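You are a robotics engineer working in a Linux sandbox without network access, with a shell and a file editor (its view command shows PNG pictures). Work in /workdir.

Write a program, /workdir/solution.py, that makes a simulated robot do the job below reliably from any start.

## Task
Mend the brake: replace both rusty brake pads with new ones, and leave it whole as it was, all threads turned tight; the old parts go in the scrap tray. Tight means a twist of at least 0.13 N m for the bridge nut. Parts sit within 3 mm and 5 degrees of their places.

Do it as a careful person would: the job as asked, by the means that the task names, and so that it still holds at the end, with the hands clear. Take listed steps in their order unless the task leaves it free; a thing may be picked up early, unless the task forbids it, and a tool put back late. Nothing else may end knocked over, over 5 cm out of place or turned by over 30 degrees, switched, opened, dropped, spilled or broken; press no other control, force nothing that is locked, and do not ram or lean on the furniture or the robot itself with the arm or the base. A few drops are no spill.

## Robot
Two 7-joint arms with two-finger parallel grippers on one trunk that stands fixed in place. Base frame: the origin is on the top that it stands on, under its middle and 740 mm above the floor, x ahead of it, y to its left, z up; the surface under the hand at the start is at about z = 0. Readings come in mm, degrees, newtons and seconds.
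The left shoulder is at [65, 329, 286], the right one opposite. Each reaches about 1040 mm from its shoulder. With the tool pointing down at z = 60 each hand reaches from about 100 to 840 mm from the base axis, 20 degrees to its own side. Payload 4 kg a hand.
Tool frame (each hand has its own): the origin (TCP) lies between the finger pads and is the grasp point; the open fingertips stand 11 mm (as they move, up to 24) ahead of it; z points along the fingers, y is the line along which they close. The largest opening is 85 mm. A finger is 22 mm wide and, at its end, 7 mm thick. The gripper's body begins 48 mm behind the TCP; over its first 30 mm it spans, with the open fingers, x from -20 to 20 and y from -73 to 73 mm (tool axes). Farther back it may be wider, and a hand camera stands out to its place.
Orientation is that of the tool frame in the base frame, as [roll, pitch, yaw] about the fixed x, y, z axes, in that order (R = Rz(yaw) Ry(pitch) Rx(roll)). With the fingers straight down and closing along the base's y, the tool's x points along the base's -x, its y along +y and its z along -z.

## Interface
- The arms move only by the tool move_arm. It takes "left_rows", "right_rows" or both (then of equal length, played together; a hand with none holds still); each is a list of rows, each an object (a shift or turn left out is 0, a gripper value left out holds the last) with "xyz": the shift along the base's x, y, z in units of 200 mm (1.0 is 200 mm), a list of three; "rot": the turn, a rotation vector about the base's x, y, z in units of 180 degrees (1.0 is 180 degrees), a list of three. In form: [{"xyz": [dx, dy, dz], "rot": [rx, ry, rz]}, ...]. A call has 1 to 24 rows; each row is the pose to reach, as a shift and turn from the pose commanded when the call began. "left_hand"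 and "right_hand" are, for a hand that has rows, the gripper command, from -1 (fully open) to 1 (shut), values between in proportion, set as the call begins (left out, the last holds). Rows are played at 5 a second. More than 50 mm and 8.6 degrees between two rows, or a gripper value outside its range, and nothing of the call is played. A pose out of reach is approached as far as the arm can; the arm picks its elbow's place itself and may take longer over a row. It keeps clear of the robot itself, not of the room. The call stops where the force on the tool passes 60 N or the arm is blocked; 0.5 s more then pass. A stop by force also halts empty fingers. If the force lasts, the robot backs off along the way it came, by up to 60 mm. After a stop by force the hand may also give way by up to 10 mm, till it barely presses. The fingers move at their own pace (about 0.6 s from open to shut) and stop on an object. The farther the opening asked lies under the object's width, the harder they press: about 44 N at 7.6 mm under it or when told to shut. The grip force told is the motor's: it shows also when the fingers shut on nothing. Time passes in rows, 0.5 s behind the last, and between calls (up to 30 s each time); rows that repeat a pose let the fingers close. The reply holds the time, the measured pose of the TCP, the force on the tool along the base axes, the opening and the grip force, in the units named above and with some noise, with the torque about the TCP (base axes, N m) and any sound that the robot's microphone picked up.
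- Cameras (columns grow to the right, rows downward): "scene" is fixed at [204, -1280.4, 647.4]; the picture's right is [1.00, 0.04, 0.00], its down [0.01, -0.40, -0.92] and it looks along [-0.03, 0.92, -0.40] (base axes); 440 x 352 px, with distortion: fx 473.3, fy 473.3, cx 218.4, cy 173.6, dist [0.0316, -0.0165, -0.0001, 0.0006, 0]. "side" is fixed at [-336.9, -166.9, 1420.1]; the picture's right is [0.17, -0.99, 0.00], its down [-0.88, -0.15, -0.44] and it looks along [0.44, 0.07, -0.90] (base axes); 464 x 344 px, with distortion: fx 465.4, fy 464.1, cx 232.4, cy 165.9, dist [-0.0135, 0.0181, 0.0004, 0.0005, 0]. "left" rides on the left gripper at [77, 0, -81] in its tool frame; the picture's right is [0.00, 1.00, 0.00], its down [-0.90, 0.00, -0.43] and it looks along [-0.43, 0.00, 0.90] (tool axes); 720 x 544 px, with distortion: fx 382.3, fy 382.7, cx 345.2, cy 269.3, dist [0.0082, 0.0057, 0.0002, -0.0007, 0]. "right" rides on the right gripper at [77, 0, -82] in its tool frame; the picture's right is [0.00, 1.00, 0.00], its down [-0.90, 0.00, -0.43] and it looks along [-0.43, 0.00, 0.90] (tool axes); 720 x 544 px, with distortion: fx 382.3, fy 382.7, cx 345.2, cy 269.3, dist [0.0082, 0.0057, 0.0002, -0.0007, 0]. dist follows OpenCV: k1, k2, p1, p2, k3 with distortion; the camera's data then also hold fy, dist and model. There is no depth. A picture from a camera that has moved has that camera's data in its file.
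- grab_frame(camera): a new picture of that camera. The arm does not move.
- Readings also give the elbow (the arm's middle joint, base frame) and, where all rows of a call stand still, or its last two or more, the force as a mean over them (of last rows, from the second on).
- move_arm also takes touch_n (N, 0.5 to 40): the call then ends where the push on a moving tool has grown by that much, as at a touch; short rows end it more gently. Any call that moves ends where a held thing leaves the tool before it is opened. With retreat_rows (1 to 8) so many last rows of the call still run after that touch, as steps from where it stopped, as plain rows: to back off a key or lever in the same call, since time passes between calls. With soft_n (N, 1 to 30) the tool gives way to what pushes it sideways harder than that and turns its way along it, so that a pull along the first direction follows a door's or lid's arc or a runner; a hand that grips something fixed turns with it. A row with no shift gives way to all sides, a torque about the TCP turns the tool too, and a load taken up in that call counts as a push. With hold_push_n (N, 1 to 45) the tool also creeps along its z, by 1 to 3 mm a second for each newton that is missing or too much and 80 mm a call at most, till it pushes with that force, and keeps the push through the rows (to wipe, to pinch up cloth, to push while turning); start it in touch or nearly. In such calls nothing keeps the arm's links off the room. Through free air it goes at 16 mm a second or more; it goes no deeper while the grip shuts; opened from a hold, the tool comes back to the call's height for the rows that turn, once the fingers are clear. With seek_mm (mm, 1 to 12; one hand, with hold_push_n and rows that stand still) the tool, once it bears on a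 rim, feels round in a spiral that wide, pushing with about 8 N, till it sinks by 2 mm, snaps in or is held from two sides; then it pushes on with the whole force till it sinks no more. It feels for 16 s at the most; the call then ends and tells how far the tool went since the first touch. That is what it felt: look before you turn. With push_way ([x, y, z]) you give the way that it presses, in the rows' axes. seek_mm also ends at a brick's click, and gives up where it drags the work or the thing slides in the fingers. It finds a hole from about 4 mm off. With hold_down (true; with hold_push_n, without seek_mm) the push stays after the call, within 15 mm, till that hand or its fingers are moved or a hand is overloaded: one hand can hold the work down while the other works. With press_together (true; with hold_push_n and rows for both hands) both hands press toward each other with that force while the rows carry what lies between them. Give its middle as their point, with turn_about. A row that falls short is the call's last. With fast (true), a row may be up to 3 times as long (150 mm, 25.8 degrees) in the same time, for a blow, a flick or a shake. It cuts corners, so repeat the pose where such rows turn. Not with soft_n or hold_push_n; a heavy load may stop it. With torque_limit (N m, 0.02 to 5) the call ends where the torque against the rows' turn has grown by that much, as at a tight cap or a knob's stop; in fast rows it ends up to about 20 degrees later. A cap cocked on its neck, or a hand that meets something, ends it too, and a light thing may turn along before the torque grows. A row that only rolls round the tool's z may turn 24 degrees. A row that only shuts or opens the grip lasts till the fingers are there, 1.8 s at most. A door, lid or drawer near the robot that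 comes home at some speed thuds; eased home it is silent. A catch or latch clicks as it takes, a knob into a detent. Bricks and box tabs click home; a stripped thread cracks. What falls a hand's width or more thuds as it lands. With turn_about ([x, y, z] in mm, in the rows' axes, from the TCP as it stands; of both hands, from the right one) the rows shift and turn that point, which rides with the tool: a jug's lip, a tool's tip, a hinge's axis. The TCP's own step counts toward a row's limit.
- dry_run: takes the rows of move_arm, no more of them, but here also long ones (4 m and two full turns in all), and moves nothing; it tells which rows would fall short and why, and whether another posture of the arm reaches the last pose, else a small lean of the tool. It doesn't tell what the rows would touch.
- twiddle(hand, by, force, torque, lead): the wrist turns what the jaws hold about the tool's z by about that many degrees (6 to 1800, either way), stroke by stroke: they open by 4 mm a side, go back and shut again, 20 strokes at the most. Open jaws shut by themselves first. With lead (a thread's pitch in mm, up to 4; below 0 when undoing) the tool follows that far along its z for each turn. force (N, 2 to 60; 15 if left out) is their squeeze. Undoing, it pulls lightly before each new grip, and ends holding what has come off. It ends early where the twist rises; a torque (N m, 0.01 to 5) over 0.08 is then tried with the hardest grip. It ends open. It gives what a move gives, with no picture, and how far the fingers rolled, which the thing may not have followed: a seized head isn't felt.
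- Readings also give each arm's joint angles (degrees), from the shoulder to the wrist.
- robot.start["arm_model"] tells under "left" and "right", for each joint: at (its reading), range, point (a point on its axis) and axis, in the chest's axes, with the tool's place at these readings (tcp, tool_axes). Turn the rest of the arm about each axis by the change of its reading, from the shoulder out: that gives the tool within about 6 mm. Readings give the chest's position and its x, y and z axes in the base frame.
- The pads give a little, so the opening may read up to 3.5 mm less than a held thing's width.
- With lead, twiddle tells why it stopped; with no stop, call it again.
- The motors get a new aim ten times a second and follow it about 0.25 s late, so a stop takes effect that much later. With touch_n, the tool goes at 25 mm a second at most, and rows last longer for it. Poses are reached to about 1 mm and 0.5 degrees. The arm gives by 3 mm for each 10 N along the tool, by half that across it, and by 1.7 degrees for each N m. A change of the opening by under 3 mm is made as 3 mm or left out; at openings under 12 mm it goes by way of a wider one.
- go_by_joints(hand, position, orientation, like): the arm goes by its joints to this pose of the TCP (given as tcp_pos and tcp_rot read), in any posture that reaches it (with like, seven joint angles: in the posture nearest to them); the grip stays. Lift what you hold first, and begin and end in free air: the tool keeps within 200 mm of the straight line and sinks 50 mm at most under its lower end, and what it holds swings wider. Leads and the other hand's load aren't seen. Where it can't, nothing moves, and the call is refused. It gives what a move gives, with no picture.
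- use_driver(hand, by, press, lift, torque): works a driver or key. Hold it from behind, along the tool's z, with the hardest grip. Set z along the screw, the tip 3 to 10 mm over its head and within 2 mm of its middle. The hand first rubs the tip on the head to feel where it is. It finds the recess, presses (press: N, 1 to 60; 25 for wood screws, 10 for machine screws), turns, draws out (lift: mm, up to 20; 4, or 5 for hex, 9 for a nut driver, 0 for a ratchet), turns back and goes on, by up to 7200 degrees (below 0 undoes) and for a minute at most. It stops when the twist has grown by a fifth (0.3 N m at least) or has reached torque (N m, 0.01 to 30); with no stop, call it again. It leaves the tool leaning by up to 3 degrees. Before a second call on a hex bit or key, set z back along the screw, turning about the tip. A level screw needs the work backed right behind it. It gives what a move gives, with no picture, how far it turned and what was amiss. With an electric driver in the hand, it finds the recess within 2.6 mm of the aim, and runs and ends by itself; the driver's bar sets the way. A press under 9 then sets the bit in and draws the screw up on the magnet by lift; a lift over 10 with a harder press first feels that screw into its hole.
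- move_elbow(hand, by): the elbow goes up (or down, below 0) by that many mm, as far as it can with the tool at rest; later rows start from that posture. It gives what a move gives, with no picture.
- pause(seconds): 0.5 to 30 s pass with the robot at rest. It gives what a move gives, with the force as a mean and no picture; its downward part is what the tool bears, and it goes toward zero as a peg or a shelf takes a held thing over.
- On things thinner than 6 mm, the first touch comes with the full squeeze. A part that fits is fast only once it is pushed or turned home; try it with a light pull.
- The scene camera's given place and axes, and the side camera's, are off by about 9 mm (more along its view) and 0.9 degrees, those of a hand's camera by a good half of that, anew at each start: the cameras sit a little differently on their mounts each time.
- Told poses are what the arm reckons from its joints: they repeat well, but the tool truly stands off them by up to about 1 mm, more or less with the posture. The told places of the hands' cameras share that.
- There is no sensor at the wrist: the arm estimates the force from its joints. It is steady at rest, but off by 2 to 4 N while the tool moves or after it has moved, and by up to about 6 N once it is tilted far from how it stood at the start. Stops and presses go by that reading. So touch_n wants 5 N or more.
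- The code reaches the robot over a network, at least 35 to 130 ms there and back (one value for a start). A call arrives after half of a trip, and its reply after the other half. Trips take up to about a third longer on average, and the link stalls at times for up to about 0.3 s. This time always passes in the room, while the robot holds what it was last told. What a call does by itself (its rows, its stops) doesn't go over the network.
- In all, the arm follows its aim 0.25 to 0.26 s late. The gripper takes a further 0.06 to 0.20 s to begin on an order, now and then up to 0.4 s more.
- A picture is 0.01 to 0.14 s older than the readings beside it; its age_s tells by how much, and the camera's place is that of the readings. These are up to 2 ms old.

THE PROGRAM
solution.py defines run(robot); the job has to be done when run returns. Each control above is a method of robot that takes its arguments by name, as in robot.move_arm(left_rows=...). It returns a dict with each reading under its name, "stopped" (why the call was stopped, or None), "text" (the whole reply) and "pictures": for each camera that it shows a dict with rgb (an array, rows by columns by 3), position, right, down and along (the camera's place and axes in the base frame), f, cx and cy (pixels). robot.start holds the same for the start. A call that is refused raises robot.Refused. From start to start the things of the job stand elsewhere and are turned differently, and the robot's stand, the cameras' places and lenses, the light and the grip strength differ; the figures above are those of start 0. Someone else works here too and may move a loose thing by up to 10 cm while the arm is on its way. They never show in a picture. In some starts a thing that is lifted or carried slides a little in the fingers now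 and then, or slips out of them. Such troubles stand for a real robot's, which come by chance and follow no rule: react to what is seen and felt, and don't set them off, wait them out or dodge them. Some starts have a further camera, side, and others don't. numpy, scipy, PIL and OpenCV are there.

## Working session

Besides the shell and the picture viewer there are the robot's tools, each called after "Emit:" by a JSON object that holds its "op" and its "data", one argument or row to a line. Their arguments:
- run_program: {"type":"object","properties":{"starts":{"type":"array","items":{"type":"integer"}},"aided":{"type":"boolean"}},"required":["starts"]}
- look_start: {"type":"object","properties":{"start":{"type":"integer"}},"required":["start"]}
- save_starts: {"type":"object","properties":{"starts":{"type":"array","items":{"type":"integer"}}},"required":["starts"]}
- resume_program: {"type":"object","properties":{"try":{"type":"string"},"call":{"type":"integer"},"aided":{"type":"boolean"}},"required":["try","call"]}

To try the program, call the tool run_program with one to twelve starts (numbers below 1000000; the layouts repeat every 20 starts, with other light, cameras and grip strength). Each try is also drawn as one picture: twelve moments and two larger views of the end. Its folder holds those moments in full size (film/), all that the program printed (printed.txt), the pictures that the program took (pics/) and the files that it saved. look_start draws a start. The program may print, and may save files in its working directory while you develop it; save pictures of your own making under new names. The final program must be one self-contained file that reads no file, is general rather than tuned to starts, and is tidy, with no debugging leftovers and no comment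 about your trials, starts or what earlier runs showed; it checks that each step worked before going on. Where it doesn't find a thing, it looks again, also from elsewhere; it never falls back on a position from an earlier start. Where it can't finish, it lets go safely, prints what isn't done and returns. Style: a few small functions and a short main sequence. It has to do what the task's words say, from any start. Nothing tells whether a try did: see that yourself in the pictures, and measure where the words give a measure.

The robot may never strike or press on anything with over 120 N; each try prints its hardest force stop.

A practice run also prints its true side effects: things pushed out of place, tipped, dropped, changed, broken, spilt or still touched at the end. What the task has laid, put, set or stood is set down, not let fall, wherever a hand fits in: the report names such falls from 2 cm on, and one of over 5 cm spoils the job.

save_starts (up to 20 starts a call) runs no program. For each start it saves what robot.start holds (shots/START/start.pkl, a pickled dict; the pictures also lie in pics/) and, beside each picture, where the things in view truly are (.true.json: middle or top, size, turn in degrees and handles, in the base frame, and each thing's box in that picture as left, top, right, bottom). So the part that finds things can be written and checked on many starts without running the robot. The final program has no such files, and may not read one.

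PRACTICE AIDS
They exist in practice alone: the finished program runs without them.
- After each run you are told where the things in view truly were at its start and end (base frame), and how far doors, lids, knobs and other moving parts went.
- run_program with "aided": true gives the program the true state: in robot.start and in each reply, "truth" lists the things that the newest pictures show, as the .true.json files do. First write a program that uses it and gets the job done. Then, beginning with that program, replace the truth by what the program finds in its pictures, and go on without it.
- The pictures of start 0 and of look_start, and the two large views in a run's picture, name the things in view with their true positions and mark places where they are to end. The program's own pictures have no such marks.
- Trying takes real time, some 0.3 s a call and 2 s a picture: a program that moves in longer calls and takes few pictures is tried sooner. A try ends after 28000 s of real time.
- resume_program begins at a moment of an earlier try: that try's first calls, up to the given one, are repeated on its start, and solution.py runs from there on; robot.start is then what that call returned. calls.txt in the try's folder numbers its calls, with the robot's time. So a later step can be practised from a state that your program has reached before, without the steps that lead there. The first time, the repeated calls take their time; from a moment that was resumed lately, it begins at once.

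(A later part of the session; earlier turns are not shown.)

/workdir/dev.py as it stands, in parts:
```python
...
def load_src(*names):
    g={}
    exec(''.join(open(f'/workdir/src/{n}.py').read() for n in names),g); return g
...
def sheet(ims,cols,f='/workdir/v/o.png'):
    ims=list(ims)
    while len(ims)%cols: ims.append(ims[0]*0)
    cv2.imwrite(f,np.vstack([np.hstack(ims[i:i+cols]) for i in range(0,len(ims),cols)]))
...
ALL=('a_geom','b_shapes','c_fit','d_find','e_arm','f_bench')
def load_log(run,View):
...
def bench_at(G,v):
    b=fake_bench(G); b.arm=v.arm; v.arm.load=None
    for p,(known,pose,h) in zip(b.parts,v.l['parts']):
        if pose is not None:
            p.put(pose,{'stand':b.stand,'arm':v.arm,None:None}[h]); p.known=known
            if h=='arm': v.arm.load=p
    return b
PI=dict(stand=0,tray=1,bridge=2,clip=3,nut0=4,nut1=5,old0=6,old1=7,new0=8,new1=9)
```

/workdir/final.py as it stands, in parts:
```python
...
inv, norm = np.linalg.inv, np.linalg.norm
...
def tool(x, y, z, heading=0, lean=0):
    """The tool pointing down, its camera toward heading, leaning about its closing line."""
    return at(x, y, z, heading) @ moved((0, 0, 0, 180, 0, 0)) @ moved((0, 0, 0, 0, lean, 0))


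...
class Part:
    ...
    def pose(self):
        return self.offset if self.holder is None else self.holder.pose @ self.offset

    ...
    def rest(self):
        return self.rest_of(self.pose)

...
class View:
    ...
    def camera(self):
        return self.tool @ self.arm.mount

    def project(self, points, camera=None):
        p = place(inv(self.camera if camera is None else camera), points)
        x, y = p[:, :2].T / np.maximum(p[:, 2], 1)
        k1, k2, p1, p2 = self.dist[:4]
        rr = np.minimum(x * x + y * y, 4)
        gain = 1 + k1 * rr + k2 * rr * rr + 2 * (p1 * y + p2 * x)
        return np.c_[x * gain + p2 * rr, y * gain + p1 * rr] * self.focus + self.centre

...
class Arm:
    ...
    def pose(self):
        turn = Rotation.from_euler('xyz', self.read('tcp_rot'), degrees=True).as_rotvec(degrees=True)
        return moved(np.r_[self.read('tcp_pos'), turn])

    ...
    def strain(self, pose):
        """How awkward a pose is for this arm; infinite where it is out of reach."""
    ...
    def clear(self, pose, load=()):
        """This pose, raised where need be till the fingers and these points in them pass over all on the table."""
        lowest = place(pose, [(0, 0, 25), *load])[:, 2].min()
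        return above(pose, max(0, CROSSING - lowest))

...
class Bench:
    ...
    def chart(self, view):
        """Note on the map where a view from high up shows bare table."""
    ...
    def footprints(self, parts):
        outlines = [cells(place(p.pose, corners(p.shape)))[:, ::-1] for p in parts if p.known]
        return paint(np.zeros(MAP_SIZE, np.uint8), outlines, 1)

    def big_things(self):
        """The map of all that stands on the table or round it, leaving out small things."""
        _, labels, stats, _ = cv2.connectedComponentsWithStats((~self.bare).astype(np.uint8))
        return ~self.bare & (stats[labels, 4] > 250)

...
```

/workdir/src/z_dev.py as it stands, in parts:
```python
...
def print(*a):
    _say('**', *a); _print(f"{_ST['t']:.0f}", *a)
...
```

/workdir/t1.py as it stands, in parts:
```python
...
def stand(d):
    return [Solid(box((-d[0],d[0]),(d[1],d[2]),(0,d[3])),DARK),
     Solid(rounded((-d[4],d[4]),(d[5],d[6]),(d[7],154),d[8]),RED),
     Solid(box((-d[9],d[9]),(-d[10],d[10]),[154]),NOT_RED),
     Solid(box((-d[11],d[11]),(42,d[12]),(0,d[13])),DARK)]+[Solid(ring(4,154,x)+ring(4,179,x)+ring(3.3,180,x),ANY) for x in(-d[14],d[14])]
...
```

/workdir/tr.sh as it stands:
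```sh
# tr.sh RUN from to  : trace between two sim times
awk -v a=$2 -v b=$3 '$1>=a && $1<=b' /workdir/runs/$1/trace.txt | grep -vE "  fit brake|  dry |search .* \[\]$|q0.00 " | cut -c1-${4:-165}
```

Emit:
{"op": "run_program", "data": {
  "starts": [18,19,21,22,23,24],
  "aided": true
}}

```text
start 18: the program ran to its end; ended at 1190 s after 721 calls; force stops 0; side effects: none; picture: runs/018_start18/film.png
truly, at the start (base frame, mm): new brake pad middle [107.0, -132.0, 42.0], turned -118.0 degrees; new brake pad middle [156.0, -158.0, 42.0], turned -118.0 degrees; pad retainer clip middle [200.0, 50.0, 164.0], turned -90.0 degrees; black caliper bridge middle [200.0, 50.0, 162.0], turned -90.0 degrees; bridge nut middle [200.0, 97.0, 180.0], turned -90.0 degrees; bridge nut middle [200.0, 3.0, 180.0], turned -90.0 degrees; rusty brake pad middle [188.0, 50.0, 145.0], turned -90.0 degrees; rusty brake pad middle [212.0, 50.0, 145.0], turned 90.0 degrees; scrap top [210.0, 320.0, 4.0], turned -90.0 degrees; brake stand middle [205.0, 50.0, 90.0], turned -90.0 degrees; black spin-on filter middle [550.0, 470.0, 41.0], turned -90.0 degrees; caliper paint can middle [530.0, 600.0, 63.0], turned -90.0 degrees; brake leaflet middle [484.0, -292.0, 133.0], turned -90.0 degrees; slotted pad block middle [132.0, -145.0, 11.0], turned -118.0 degrees; scrap tray middle [210.0, 320.0, 18.0], turned -90.0 degrees
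truly, at the end (base frame, mm): new brake pad middle [211.0, 50.0, 145.0], turned 90.0 degrees; new brake pad middle [187.0, 50.0, 145.0], turned -90.0 degrees; pad retainer clip middle [200.0, 49.0, 164.0], turned -90.0 degrees; black caliper bridge middle [200.0, 50.0, 162.0], turned -90.0 degrees; bridge nut middle [519.0, 119.0, 9.0], turned 124.0 degrees; bridge nut middle [334.0, 99.0, 12.0], turned -37.0 degrees; rusty brake pad middle [233.0, 283.0, 38.0], turned -90.0 degrees; rusty brake pad middle [234.0, 353.0, 38.0], turned 90.0 degrees; scrap top [210.0, 320.0, 4.0], turned -90.0 degrees; brake stand middle [204.0, 50.0, 90.0], turned -90.0 degrees
197 the bridge nut was dropped for the test
374 the bridge nut was dropped for the test
692 the bridge nut was dropped for the test
788 the bridge nut does not lie as it did
831 the bridge nut does not lie as it did
1006 the bridge nut cannot be brought to its seat
1079 the bridge nut was dropped for the test
1116 the bridge nut does not lie as it did
1146 the bridge nut does not lie as it did
1175 the bridge nut does not lie as it did
1190 not done: screw on a nut, screw on a nut

start 19: the program ran to its end; ended at 1311 s after 794 calls; force stops 0; side effects: bk old0 was dropped, not set down; picture: runs/018_start19/film.png
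truly, at the start (base frame, mm): new brake pad middle [433.0, -299.0, 42.0], turned -14.0 degrees; new brake pad middle [447.0, -245.0, 42.0], turned -14.0 degrees; pad retainer clip middle [318.0, -106.0, 164.0], turned -45.0 degrees; black caliper bridge middle [318.0, -106.0, 162.0], turned -45.0 degrees; bridge nut middle [285.0, -73.0, 180.0], turned -45.0 degrees; bridge nut middle [351.0, -139.0, 180.0], turned -45.0 degrees; rusty brake pad middle [310.0, -114.0, 145.0], turned -45.0 degrees; rusty brake pad middle [326.0, -98.0, 145.0], turned 135.0 degrees; scrap top [134.0, 92.0, 4.0], turned -45.0 degrees; brake leaflet middle [701.0, -155.0, 133.0], turned -48.0 degrees; brake stand middle [322.0, -102.0, 90.0], turned -45.0 degrees; slotted pad block middle [440.0, -272.0, 11.0], turned -14.0 degrees
truly, at the end (base frame, mm): new brake pad middle [310.0, -111.0, 145.0], turned -46.0 degrees; new brake pad middle [327.0, -95.0, 145.0], turned 134.0 degrees; pad retainer clip middle [319.0, -104.0, 164.0], turned -46.0 degrees; black caliper bridge middle [319.0, -104.0, 162.0], turned -46.0 degrees; bridge nut middle [286.0, -69.0, 180.0], turned -171.0 degrees; bridge nut middle [389.0, 91.0, 9.0], turned 45.0 degrees; rusty brake pad middle [159.0, 98.0, 11.0], turned 16.0 degrees; rusty brake pad middle [118.0, 140.0, 45.0], turned 136.0 degrees; scrap top [134.0, 92.0, 4.0], turned -45.0 degrees; brake stand middle [323.0, -100.0, 90.0], turned -46.0 degrees
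367 the bridge nut was dropped for the test
403 the bridge was dropped for the test
470 the rusty pad was dropped for the test
500 the rusty pad was dropped for the test
534 the rusty pad does not lie as it did
670 the clip slipped out of the fingers
711 the clip was dropped for the test
958 the bridge nut does not lie as it did
1003 the bridge nut does not lie as it did
1040 the bridge nut does not lie as it did
1079 the bridge nut does not lie as it did
1116 the bridge nut does not lie as it did
1220 the bridge nut does not lie as it did
1258 the bridge nut does not lie as it did
1298 the bridge nut does not lie as it did
1311 not done: screw on a nut

start 21: the program ran to its end; ended at 1337 s after 852 calls; force stops 0; side effects: bk bridge was dropped, not set down; bk spring was dropped, not set down; bk pad1 was dropped, not set down; picture: runs/018_start21/film.png
truly, at the start (base frame, mm): new brake pad middle [228.0, -332.0, 42.0], turned -112.0 degrees; new brake pad middle [280.0, -353.0, 42.0], turned -112.0 degrees; pad retainer clip middle [150.0, -100.0, 164.0], turned -90.0 degrees; black caliper bridge middle [150.0, -100.0, 162.0], turned -90.0 degrees; bridge nut middle [150.0, -53.0, 180.0], turned -90.0 degrees; bridge nut middle [150.0, -147.0, 180.0], turned -90.0 degrees; rusty brake pad middle [138.0, -100.0, 145.0], turned -90.0 degrees; rusty brake pad middle [162.0, -100.0, 145.0], turned 90.0 degrees; scrap top [160.0, 170.0, 4.0], turned -90.0 degrees; brake leaflet middle [463.0, -495.0, 133.0], turned -89.0 degrees; brake stand middle [155.0, -100.0, 90.0], turned -90.0 degrees
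truly, at the end (base frame, mm): new brake pad middle [137.0, -101.0, 145.0], turned -90.0 degrees; new brake pad middle [161.0, -101.0, 145.0], turned 90.0 degrees; pad retainer clip middle [149.0, -101.0, 164.0], turned -90.0 degrees; black caliper bridge middle [148.0, -101.0, 162.0], turned -90.0 degrees; bridge nut middle [247.0, 132.0, 9.0], turned 35.0 degrees; bridge nut middle [358.0, -71.0, 12.0], turned 90.0 degrees; rusty brake pad middle [184.0, 133.0, 38.0], turned -90.0 degrees; rusty brake pad middle [187.0, 205.0, 38.0], turned 90.0 degrees; scrap top [160.0, 170.0, 4.0], turned -90.0 degrees
188 the bridge nut slipped out of the fingers
410 the clip was dropped for the test
443 the clip was dropped for the test
524 the rusty pad does not lie as it did
590 the new pad was dropped for the test
686 the new pad was dropped for the test
746 the new pad was dropped for the test
851 the right arm did not get to [378. 211. 100.]
926 the clip does not lie as it did
994 the bridge does not lie as it did
1022 the bridge was dropped for the test
1064 the bridge slipped out of the fingers
1182 the bridge was dropped for the test
1238 the bridge nut does not lie as it did
1267 the bridge nut was dropped for the test
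1292 no arm finds a way to move the bridge nut
1300 no arm finds a way to move the bridge nut
1308 no arm finds a way to move the bridge nut
1316 no arm finds a way to move the bridge nut
1324 no arm finds a way to move the bridge nut
1332 no arm finds a way to move the bridge nut
1337 not done: screw on a nut, screw on a nut

start 22: the program ran to its end; ended at 1228 s after 817 calls; force stops 0; side effects: none; picture: runs/018_start22/film.png
truly, at the start (base frame, mm): new brake pad middle [194.0, -163.0, 42.0], turned -84.0 degrees; new brake pad middle [250.0, -157.0, 42.0], turned -84.0 degrees; pad retainer clip middle [250.0, 100.0, 164.0], turned -90.0 degrees; black caliper bridge middle [250.0, 100.0, 162.0], turned -90.0 degrees; bridge nut middle [250.0, 147.0, 180.0], turned -90.0 degrees; bridge nut middle [250.0, 53.0, 180.0], turned -90.0 degrees; rusty brake pad middle [238.0, 100.0, 145.0], turned -90.0 degrees; rusty brake pad middle [262.0, 100.0, 145.0], turned 90.0 degrees; scrap top [260.0, 370.0, 4.0], turned -90.0 degrees; brake stand middle [255.0, 100.0, 90.0], turned -90.0 degrees; brake leaflet middle [526.0, -142.0, 133.0], turned -83.0 degrees; black spin-on filter middle [600.0, 520.0, 41.0], turned -90.0 degrees; caliper paint can middle [580.0, 650.0, 63.0], turned -90.0 degrees; scrap tray middle [260.0, 370.0, 18.0], turned -90.0 degrees; slotted pad block middle [222.0, -160.0, 11.0], turned -84.0 degrees
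truly, at the end (base frame, mm): new brake pad middle [237.0, 100.0, 145.0], turned -90.0 degrees; new brake pad middle [261.0, 101.0, 145.0], turned 90.0 degrees; pad retainer clip middle [250.0, 100.0, 164.0], turned -90.0 degrees; black caliper bridge middle [248.0, 100.0, 162.0], turned -90.0 degrees; bridge nut middle [249.0, 147.0, 180.0], turned 90.0 degrees; bridge nut middle [249.0, 53.0, 180.0], turned 76.0 degrees; rusty brake pad middle [283.0, 407.0, 38.0], turned 89.0 degrees; rusty brake pad middle [284.0, 338.0, 38.0], turned 90.0 degrees; scrap top [260.0, 370.0, 4.0], turned -90.0 degrees; brake stand middle [254.0, 100.0, 90.0], turned -90.0 degrees
334 the bridge nut was dropped for the test
500 the rusty pad was dropped for the test
665 the clip was dropped for the test
807 the bridge nut was dropped for the test
874 the bridge nut was dropped for the test
1228 the brake is mended

start 23: the program ran to its end; ended at 2192 s after 1680 calls; force stops 0; side effects: bk old1 was dropped, not set down; picture: runs/018_start23/film.png
truly, at the start (base frame, mm): new brake pad middle [182.0, -244.0, 42.0], turned -103.0 degrees; new brake pad middle [237.0, -256.0, 42.0], turned -103.0 degrees; pad retainer clip middle [200.0, 50.0, 164.0], turned -90.0 degrees; black caliper bridge middle [200.0, 50.0, 162.0], turned -90.0 degrees; bridge nut middle [200.0, 97.0, 180.0], turned -90.0 degrees; bridge nut middle [200.0, 3.0, 180.0], turned -90.0 degrees; rusty brake pad middle [188.0, 50.0, 145.0], turned -90.0 degrees; rusty brake pad middle [212.0, 50.0, 145.0], turned 90.0 degrees; scrap top [210.0, 320.0, 4.0], turned -90.0 degrees; brake leaflet middle [481.0, -252.0, 133.0], turned -90.0 degrees; brake stand middle [205.0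, 50.0, 90.0], turned -90.0 degrees
truly, at the end (base frame, mm): new brake pad middle [182.0, -244.0, 42.0], turned -103.0 degrees; new brake pad middle [237.0, -256.0, 42.0], turned -103.0 degrees; pad retainer clip middle [383.0, 307.0, 10.0], turned -91.0 degrees; black caliper bridge middle [441.0, 169.0, 6.0], turned -90.0 degrees; bridge nut middle [381.0, 89.0, 12.0], turned -120.0 degrees; bridge nut middle [380.0, 169.0, 12.0], turned 60.0 degrees; rusty brake pad middle [234.0, 282.0, 38.0], turned -90.0 degrees; rusty brake pad middle [214.0, 101.0, 38.0], turned 175.0 degrees; scrap top [210.0, 320.0, 4.0], turned -90.0 degrees; brake leaflet middle [481.0, -252.0, 133.0], turned -90.0 degrees
458 the rusty pad was dropped for the test
720 the fingers did not shut squarely on the rusty pad
949 the fingers did not shut squarely on the rusty pad
1178 the fingers did not shut squarely on the rusty pad
1408 the fingers did not shut squarely on the rusty pad
1668 the fingers did not shut squarely on the rusty pad
1908 the fingers did not shut squarely on the rusty pad
2183 the fingers did not shut squarely on the rusty pad
2192 not done: scrap a rusty pad, put in a new pad, put in a new pad, put on the clip, put on the bridge, screw on a nut, screw on a nut

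start 24: the program ran to its end; ended at 2019 s after 1544 calls; force stops 0; side effects: none; picture: runs/018_start24/film.png
truly, at the start (base frame, mm): new brake pad middle [381.0, -343.0, 42.0], turned -69.0 degrees; new brake pad middle [433.0, -323.0, 42.0], turned -69.0 degrees; pad retainer clip middle [318.0, -106.0, 164.0], turned -45.0 degrees; black caliper bridge middle [318.0, -106.0, 162.0], turned -45.0 degrees; bridge nut middle [285.0, -73.0, 180.0], turned -45.0 degrees; bridge nut middle [351.0, -139.0, 180.0], turned -45.0 degrees; rusty brake pad middle [310.0, -114.0, 145.0], turned -45.0 degrees; rusty brake pad middle [326.0, -98.0, 145.0], turned 135.0 degrees; scrap top [134.0, 92.0, 4.0], turned -45.0 degrees; brake stand middle [322.0, -102.0, 90.0], turned -45.0 degrees; slotted pad block middle [407.0, -333.0, 11.0], turned -69.0 degrees
truly, at the end (base frame, mm): new brake pad middle [381.0, -343.0, 42.0], turned -69.0 degrees; new brake pad middle [433.0, -323.0, 42.0], turned -69.0 degrees; pad retainer clip middle [243.0, 304.0, 10.0], turned -45.0 degrees; black caliper bridge middle [387.0, 176.0, 6.0], turned -45.0 degrees; bridge nut middle [375.0, 91.0, 12.0], turned 165.0 degrees; bridge nut middle [323.0, 141.0, 12.0], turned -134.0 degrees; rusty brake pad middle [336.0, -80.0, 174.0], turned -46.0 degrees; rusty brake pad middle [339.0, -78.0, 145.0], turned 134.0 degrees; scrap top [134.0, 92.0, 4.0], turned -45.0 degrees
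474 the rusty pad was dropped for the test
493 the fingers did not shut squarely on the rusty pad
561 the left arm did not get to [100. 623. 290.]
626 the left arm did not get to [ -9. 658. 290.]
1098 the left arm did not get to [ 305. -118.  182.]
1126 the fingers did not shut squarely on the rusty pad
1557 the fingers did not shut squarely on the rusty pad
2008 the fingers did not shut squarely on the rusty pad
2019 not done: scrap a rusty pad, scrap a rusty pad, put in a new pad, put in a new pad, put on the clip, put on the bridge, screw on a nut, screw on a nut
```

```bash
cd /workdir && sh tr.sh 018_start18 690 1010 150 | grep -v "search\|took" | head -70
```

```text
690 #418 INJECTED DROP bridge nut [-22 118 235]
691 #419   !! heard: thud
692 #420 ** the bridge nut was dropped for the test
710 #434 measure bridge nut 1.35 [  4 190   9] err [ 0.9  0.3 -0.4] rest1 TILT 90
726 #441 choose left bridge nut w20 rest1>1 lean 0>0 twist 50 0 [  4 190   9] [-95 189   9] cpu 46
728 #443   fit bridge nut z135 q0.66 err [ 0.4 -0.1 -0.4] rest1 TILT 90
730 #445   fit bridge nut z66 q0.58 err [ 0.1 -0.2 -0.4] rest1 TILT 90
738 #452   load bridge nut q0.33 [-0.  0.  0. -0. -0. -0.] err [ 0.1  0.3 -0.4] rest1 TILT 90
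741 #454   load bridge nut q0.41 [-0.  0.  0. -0. -0. -0.] err [-0.1  0.7  0.1] rest1 TILT 90
748 #460   fit bridge nut z76 q0.54 err [-0.   0.1 -0.8] rest1 TILT 90
786 #476 calibrated right [ 76.45  -2.91 -70.97 -19.14 -20.    88.47] err [ 0.4  0.6 -0. ] -1.0
786 #477 choose right bridge nut w20 rest1>0 lean 20>70 twist 82 21 [-97 188   8] [-53 230   0] cpu 51
788 #479   fit bridge nut z138 q0.52 err [ 4.  -1.6 -0.8] rest1 TILT 90
788 #479 ** the bridge nut does not lie as it did
829 #493 choose left bridge nut w20 rest1>0 lean 20>70 twist 0 -97 [-107  171    8] [-10 190   0] cpu 56
831 #495   fit bridge nut z138 q0.58 err [ 0.5  0.1 -0.8] rest1 TILT 90
831 #495 ** the bridge nut does not lie as it did
854 #505 choose left bridge nut w20 rest1>1 lean 0>0 twist 0 9 [-97 189   8] [ -5 199   9] cpu 60
856 #507   fit bridge nut z135 q0.63 err [ 0.5  0.3 -0.8] rest1 TILT 90
857 #509   fit bridge nut z66 q0.50 err [ 0.   0.3 -0.8] rest1 TILT 90
866 #516   load bridge nut q0.63 [-0.1  1.5  0.   0.  -0.   0. ] err [-0. -0.  1.] rest1 TILT 90
868 #518   load bridge nut q0.59 [-0.  -1.7 -0.   0.  -0.  -0. ] err [-0.1 -0.5 -0.4] rest1 TILT 90
875 #524   fit bridge nut z75 q0.64 err [ 0.4 -0.6 -0.4] rest1 TILT 90
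886 #529 choose left bridge nut w20 rest1>1 lean 0>0 twist 9 0 [ -5 200   9] [-85 199   9] cpu 64
889 #531   fit bridge nut z135 q0.68 err [ 0.5 -0.7 -0.4] rest1 TILT 90
890 #533   fit bridge nut z66 q0.55 err [ 0.3 -0.6 -0.4] rest1 TILT 90
899 #540   load bridge nut q0.58 [ 0.  0. -0.  0. -0. -0.] err [0.1 0.2 0.5] rest1 TILT 90
901 #542   load bridge nut q0.57 [ 0.  -0.1 -0.   0.   0.   0. ] err [ 0.3 -0.   0.3] rest1 TILT 90
907 #548   fit bridge nut z77 q0.55 err [ 0.3  0.1 -0.4] rest1 TILT 90
919 #553 choose left bridge nut w20 rest1>1 lean 0>0 twist 1 9 [-85 199   9] [ -5 199   9] cpu 69
921 #555   fit bridge nut z136 q0.70 err [ 0.9  0.4 -0.4] rest1 TILT 90
922 #557   fit bridge nut z66 q0.45 err [ 0.2  0.6 -0.4] rest1 TILT 90
931 #564   load bridge nut q0.60 [-0.1  1.1 -0.   0.  -0.  -0. ] err [0.3 0.  0.8] rest1 TILT 90
934 #566   load bridge nut q0.59 [-0.1 -1.2 -0.   0.   0.   0. ] err [-0.   0.3 -0.5] rest1 TILT 90
941 #572   fit bridge nut z76 q0.62 err [ 0.1 -0.3 -0.4] rest1 TILT 90
952 #577 choose left bridge nut w20 rest1>1 lean 0>0 twist 9 0 [ -4 200   9] [-85 199   9] cpu 74
955 #579   fit bridge nut z136 q0.67 err [ 0.1 -0.3 -0.4] rest1 TILT 90
956 #581   fit bridge nut z66 q0.62 err [-0.3  0.1 -0.4] rest1 TILT 90
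964 #588   load bridge nut q0.27 [ 0.  0. -0. -0.  0. -0.] err [-0.4 -0.  -0.5] rest1 TILT 90
966 #590   load bridge nut q0.35 [ 0.  0. -0. -0.  0. -0.] err [ 0.7  0.4 -0.4] rest1 TILT 90
973 #596   fit bridge nut z77 q0.56 err [-0.1  0.1 -0.4] rest1 TILT 90
984 #601 choose left bridge nut w20 rest1>1 lean 0>0 twist 1 9 [-83 198   9] [ -5 199   9] cpu 79
987 #603   fit bridge nut z136 q0.65 err [-0.   0.  -0.4] rest1 TILT 90
988 #605   fit bridge nut z66 q0.45 err [-0.2  0.3 -0.4] rest1 TILT 90
997 #612   load bridge nut q0.44 [ 0.  0.  0.  0. -0. -0.] err [-0.8 -0.3  4. ] rest1 TILT 89
999 #614   load bridge nut q0.50 [ 0.  -3.9 -0.   0.   0.  -0. ] err [ 0.2  0.3 -0.1] rest1 TILT 89
1006 #620   fit bridge nut z80 q0.65 err [-0.4  0.1 -0.4] rest1 TILT 90
1006 #620 ** the bridge nut cannot be brought to its seat
```

```bash
cd /workdir && grep " dry " runs/018_start*/trace.txt | cut -d' ' -f5- | cut -c1-140 | sed 's/[0-9]\+/N/g' | sort | uniq -c | sort -rn | head; cat > t19.py <<'E'
from dev import *
G=load_src(*ALL,'g_job'); inv=np.linalg.inv
def rebuild(run,n):
    L,V=load_log(run,G['View']); b=bench_at(G,V[n])
    for l in L['views']:
        if l['n']<=n and l['T'][2,3]>350 and l['tag']!='use ': b.chart(V[l['n']])
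    b.arms=[]
    for side,sg in (('left',1),('right',-1)):
        a=G['Arm'].__new__(G['Arm']); a.side=side; a.sign=sg; a.shoulder=np.array([65,sg*329,286.]); a.load=None; b.arms.append(a)
    b.arm=b.arms[0]; return b
if __name__=='__main__':
    run,n,k=sys.argv[1].split(':'); b=rebuild(run,int(n)); part=b.parts[PI[k]]
    crowded=b.big_things()&~b.footprints([b.stand,b.tray]).astype(bool); spots=G['free_spots'](b,part)
    print('part',(inv(b.stand.pose)@part.pose)[:3,3],'axis',(inv(b.stand.pose)@part.pose)[:3,2],[(inv(b.stand.pose)@s)[:2,3] for s in spots])
    for h in part.rest.holds:
        s=part.pose@h.pose; f=G['hindrance'](b,part,s,h.width,crowded)
        ends=sorted((G['hindrance'](b,part,g@h.pose,h.width,crowded)+c+b.arm.strain(g@h.pose)+b.arm.strain(b.arm.clear(g@h.pose)),round(G['lean_of'](g@h.pose))) for c,g in G['laid_out'](part,spots,G['righted'](part)))
        print(h.width,round(G['lean_of'](s)),'first',round(f,0),[round(a.strain(s),0) for a in b.arms],'end',np.round(ends[0]))
    im=np.dstack([b.bare*90,b.bare*90+crowded*0,crowded*200]).astype(np.uint8)
    cv2.circle(im,tuple(int(c) for c in G['cells'](part.pose[:3,3])[::-1]),3,(0,255,255),1)
    cv2.imwrite('v/o.png',cv2.resize(im[::-1,::-1],None,fx=3,fy=3,interpolation=0))
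E
python3 t19.py 018_start18:531:nut0
```

```text
     23 dry left hand would fall short: row N (row N: joint N, N at its end (N is at the shoulder); short by N.N mm and N.N degrees; another postur
     20 dry right hand would fall short: row N, N, N (row N: the arm would meet the robot's body; short by N.N mm and N.N degrees; another posture 
     15 dry right hand would fall short: row N (row N: joint N, N at its end (N is at the shoulder); short by N.N mm and N.N degrees; another post
     13 dry left hand would fall short: row N, N (row N: the arm would meet the robot's body; short by N.N mm and N.N degrees; another posture of
     12 dry right hand would fall short: row N, N, N, N (row N: the arm would meet the robot's body; short by N.N mm and N.N degrees; another pos
     11 dry right hand would fall short: row N, N, N, N (row N: the arm would meet the robot's body; short by N.N mm and N.N degrees; another post
     11 dry right hand would fall short: row N, N (row N: the arm would meet the robot's body; short by N.N mm and N.N degrees; another posture of
     10 dry left hand would fall short: row N, N, N (row N: the arm would meet the robot's body; short by N.N mm and N.N degrees; another posture 
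     10 dry left hand would fall short: row N (row N: the arm would meet the robot's body; short by N.N mm and N.N degrees; another posture of the
     10 dry left hand would fall short: row N (row N: joint N, N at its end (N is at the shoulder); short by N.N mm and N.N degrees; another postu
part [ -5.08 200.18   8.56] axis [-0.5  -0.87  0.  ] [array([-90., 190.]), array([-150.,  170.]), array([-50., 240.])]
19.8 0 first 0.0 [np.float64(0.0), np.float64(4.0)] end [inf 90.]
19.8 20 first 20.0 [np.float64(0.0), np.float64(3.0)] end [inf 70.]
19.8 20 first 20.0 [np.float64(1.0), np.float64(5.0)] end [inf 70.]
19.8 40 first inf [np.float64(0.0), np.float64(3.0)] end [inf 50.]
19.8 40 first inf [inf, np.float64(11.0)] end [inf 50.]
19.8 50 first inf [np.float64(0.0), np.float64(3.0)] end [inf 40.]
19.8 50 first inf [inf, np.float64(48.0)] end [46. 40.]
19.8 0 first 0.0 [np.float64(56.0), np.float64(5.0)] end [inf 90.]
19.8 20 first 20.0 [np.float64(53.0), np.float64(4.0)] end [81. 70.]
19.8 20 first 20.0 [np.float64(58.0), np.float64(6.0)] end [inf 70.]
19.8 40 first inf [inf, np.float64(9.0)] end [60. 50.]
19.8 40 first inf [np.float64(59.0), np.float64(6.0)] end [inf 50.]
19.8 50 first inf [inf, np.float64(46.0)] end [50. 40.]
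19.8 50 first inf [np.float64(59.0), np.float64(8.0)] end [inf 40.]
24 0 first 0.0 [np.float64(4.0), np.float64(56.0)] end [inf 90.]
24 15 first 15.0 [np.float64(4.0), np.float64(54.0)] end [inf 90.]
24 15 first 15.0 [np.float64(5.0), np.float64(57.0)] end [inf 90.]
24 30 first 130.0 [np.float64(3.0), np.float64(52.0)] end [inf 90.]
24 30 first 30.0 [np.float64(5.0), np.float64(58.0)] end [inf 90.]
24 0 first 0.0 [np.float64(5.0), np.float64(0.0)] end [inf 90.]
24 15 first 15.0 [np.float64(4.0), np.float64(0.0)] end [inf 90.]
24 15 first 15.0 [np.float64(5.0), np.float64(1.0)] end [inf 90.]
24 30 first 30.0 [np.float64(4.0), np.float64(0.0)] end [inf 90.]
24 30 first 130.0 [np.float64(6.0), np.float64(1.0)] end [inf 90.]
```

```bash
cd /workdir && sh tr.sh 018_start18 1070 1200 150 | grep -v "search\|took" | head -30; echo; sh tr.sh 018_start19 940 1230 150 | grep -v "search\|took" | head -40; echo;  sh tr.sh 018_start21 1225 1300 150 | grep -v "search\|took"
```

```text
1075 #665   load bridge nut q0.67 [-0.   1.3  0.   0.  -0.   0. ] err [-0.4  0.3  0.7] rest1 TILT 90
1076 #666 INJECTED DROP bridge nut [ -5 199 244]
1078 #667   !! heard: thud
1079 #668 ** the bridge nut was dropped for the test
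1097 #682 measure bridge nut 1.33 [-67 321   9] err [-1.2  4.4 -0.4] rest1 TILT 90
1112 #689 choose left bridge nut w20 rest1>0 lean 50>40 twist -76 -56 [-67 321   9] [-10 190   0] cpu 94
1116 #691   fit bridge nut z136 q0.69 err [-0.6  2.  -0.4] rest1 TILT 90
1116 #691 ** the bridge nut does not lie as it did
1141 #701 choose left bridge nut w20 rest1>1 lean 0>0 twist -46 9 [-87 314   9] [-15 181   9] cpu 97
1144 #703   fit bridge nut z135 q0.46 err [-0.5  2.1 -0.4] rest1 TILT 90
1146 #705   fit bridge nut z67 q0.63 err [-1.8  4.7 -0.4] rest1 TILT 90
1146 #705 ** the bridge nut does not lie as it did
1171 #715 choose left bridge nut w20 rest1>0 lean 50>40 twist -76 -56 [-67 320   9] [-10 190   0] cpu 100
1175 #717   fit bridge nut z135 q0.67 err [-0.7  1.7 -0.4] rest1 TILT 90
1175 #717 ** the bridge nut does not lie as it did
1175 #717 ===== get_clear cpu 100
1190 #721 ** not done: screw on a nut, screw on a nut

943 #576   tighten True 0.57 195.3
945 #578 ===== mount_nut bridge nut cpu 58
954 #585 choose left bridge nut w20 rest1>0 lean 40>50 twist 64 -67 [-23  96   9] [-20 190   0] cpu 59
957 #587   fit bridge nut z137 q0.60 err [-0.5 -1.3 -0.4] rest1 TILT 90
958 #589   fit bridge nut z66 q0.39 err [-0.5 -1.3 -0.4] rest1 TILT 90
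958 #589 ** the bridge nut does not lie as it did
983 #603 measure bridge nut 0.00 [-378   29    0] err [-309.4  195.1    2.6] 16.0 TILT 90
988 #609 measure bridge nut 1.30 [-22  96   9] err [-0.6 -0.5 -0.4] rest1 TILT 90
998 #616 choose left bridge nut w20 rest1>0 lean 40>50 twist 66 -67 [-22  96   9] [-20 190   0] cpu 63
1001 #618   fit bridge nut z138 q0.61 err [-0.7 -1.  -0.4] rest1 TILT 90
1003 #620   fit bridge nut z67 q0.41 err [-0.7 -1.  -0.4] rest1 TILT 90
1003 #620 ** the bridge nut does not lie as it did
1026 #634 measure bridge nut 1.28 [-22  96   9] err [-0.7 -0.5 -0.4] rest1 TILT 90
1035 #641 choose left bridge nut w20 rest1>0 lean 40>50 twist 66 -67 [-22  96   9] [-20 190   0] cpu 69
1039 #643   fit bridge nut z136 q0.59 err [-0.8 -0.7 -0.4] rest1 TILT 90
1040 #645   fit bridge nut z67 q0.42 err [-0.8 -0.7 -0.4] rest1 TILT 90
1040 #645 ** the bridge nut does not lie as it did
1064 #659 measure bridge nut 1.31 [-22  96   9] err [-0.6 -0.3 -0.4] rest1 TILT 90
1073 #666 choose left bridge nut w20 rest1>0 lean 40>50 twist 66 -67 [-22  96   9] [-20 190   0] cpu 74
1077 #668   fit bridge nut z138 q0.58 err [-0.6 -0.8 -0.4] rest1 TILT 90
1079 #670   fit bridge nut z68 q0.36 err [-0.6 -0.8 -0.4] rest1 TILT 90
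1079 #670 ** the bridge nut does not lie as it did
1104 #684 measure bridge nut 1.37 [-22  96   9] err [-0.8 -0.4 -0.4] rest1 TILT 90
1112 #691 choose left bridge nut w20 rest1>0 lean 40>50 twist 66 -67 [-22  96   9] [-20 190   0] cpu 79
1116 #693   fit bridge nut z137 q0.62 err [-2.8 -2.6 -0.4] rest1 TILT 90
1116 #693 ** the bridge nut does not lie as it did
1133 #703 choose left bridge nut w20 rest1>1 lean 20>20 twist 79 -57 [-21 117   9] [-15 181   9] cpu 80
1136 #705   fit bridge nut z138 q0.59 err [-2.6 -3.4 -0.4] rest1 TILT 90
1137 #707   fit bridge nut z69 q0.56 err [-3.1 -3.8 -0.4] rest1 TILT 90
1146 #714   load bridge nut q0.62 [ 0.1  0.5 -0.   0.  -0.   0. ] err [-3.6 -3.4  0.9] rest1 TILT 90
1154 #717   load bridge nut q0.63 [ 0.1  0.  -0.  -0.   0.  -0. ] err [1.4 4.4 0.1] rest1 TILT 90
1160 #723   fit bridge nut z77 q0.45 err [ 1.5  4.4 -0.8] rest1 TILT 90
1168 #728 choose left bridge nut w20 rest1>1 lean 0>0 twist -67 -8 [-14 180   9] [-80 190   9] cpu 85
1172 #730   fit bridge nut z136 q0.48 err [ 1.8  4.  -0.8] rest1 TILT 90
1173 #732   fit bridge nut z64 q0.44 err [ 1.6  4.5 -0.8] rest1 TILT 90
1182 #739   load bridge nut q0.59 [ 0.1  0.2  0.  -0.   0.  -0. ] err [ 0.6  4.5 -0. ] rest1 TILT 90
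1186 #741   load bridge nut q0.54 [ 0.1 -0.2 -0.  -0.   0.   0. ] err [-3.5  3.2  0.2] rest1 TILT 90
1192 #747   fit bridge nut z76 q0.58 err [-3.9  3.6 -0.8] rest1 TILT 90
1216 #756 choose right bridge nut w20 rest1>0 lean 20>70 twist 70 -36 [-80 190   9] [-170  180    0] cpu 90
1220 #758   fit bridge nut z138 q0.73 err [-0.5  0.8 -0.9] rest1 TILT 90

1227 #767 inserted bridge 156.6 [ 0.3 -0.5  2.1]
1229 #770   sits bridge True [0.46, 0.35, 0.42] err [ 1.1  1.1 -0.1] -0.1 TILT 180
1229 #770 ===== mount_nut bridge nut cpu 77
1235 #774 choose left bridge nut w17 rest0>0 lean 0>0 twist 27 -13 [-64 152   0] [-47   0 176] cpu 78
1238 #776   fit bridge nut z138 q0.51 err [1.3 1.  0. ] 0.3
1238 #776 ** the bridge nut does not lie as it did
1253 #783 choose left bridge nut w17 rest0>0 lean 0>0 twist -12 -13 [-201  117    0] [-47   0 176] cpu 79
1255 #785   fit bridge nut z137 q0.57 err [ 0.7  0.4 -0. ] -9.7
1257 #787   fit bridge nut z68 q0.54 err [ 1.3  1.6 -0. ] -1.8
1265 #793 INJECTED DROP bridge nut [-202  117   68]
1266 #794   !! heard: thud
1267 #795 ** the bridge nut was dropped for the test
1284 #809 measure bridge nut 1.44 [-223  104    9] err [ 0.2  0.9 -0.4] rest1 TILT 90
1292 #814 ** no arm finds a way to move the bridge nut
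1300 #821 ** no arm finds a way to move the bridge nut
```

```bash
cd /workdir && cat > t20.py <<'E'
from dev import *
G=load_src(*ALL); ims=[]
for a in sys.argv[2:]:
    run,ns=a.split(':')
    L,V=load_log(run,G['View'])
    for n in ns.split(','):
        v=V[int(n)]; T=[t for t in v.l['truth'] if t['name']==sys.argv[1]]
        t=min(T,key=lambda t:np.linalg.norm(np.array(t['centre'])-v.tool[:3,3])); c=np.array(t['centre'])
        px=v.project([c])[0]; r=int(max(t['size'])*.85*382/np.linalg.norm(c-v.camera[:3,3]))
        im=cv2.resize(cv2.getRectSubPix(np.ascontiguousarray(v.raw[...,::-1]),(2*r,2*r),tuple(map(float,px))),(300,300),interpolation=cv2.INTER_CUBIC)
        cv2.putText(im,f"{run[4:]} {n} z{v.tool[2,3]:.0f} tilt{t['tilt']}",(3,14),0,.45,(0,255,255),1); ims.append(im)
print(t)
sheet(ims,4)
E
python3 t20.py "bridge nut" 018_start18:443,445,479,509,691,705 018_start19:587,589,693,707,732,758
```

```text
{'name': 'bridge nut', 'centre': [389.0, 91.0, 9.0], 'size': [17.0, 20.0, 24.0], 'yaw': 45.0, 'tilt': 90, 'foot_top_z': [-4.0, 21.0]}
```

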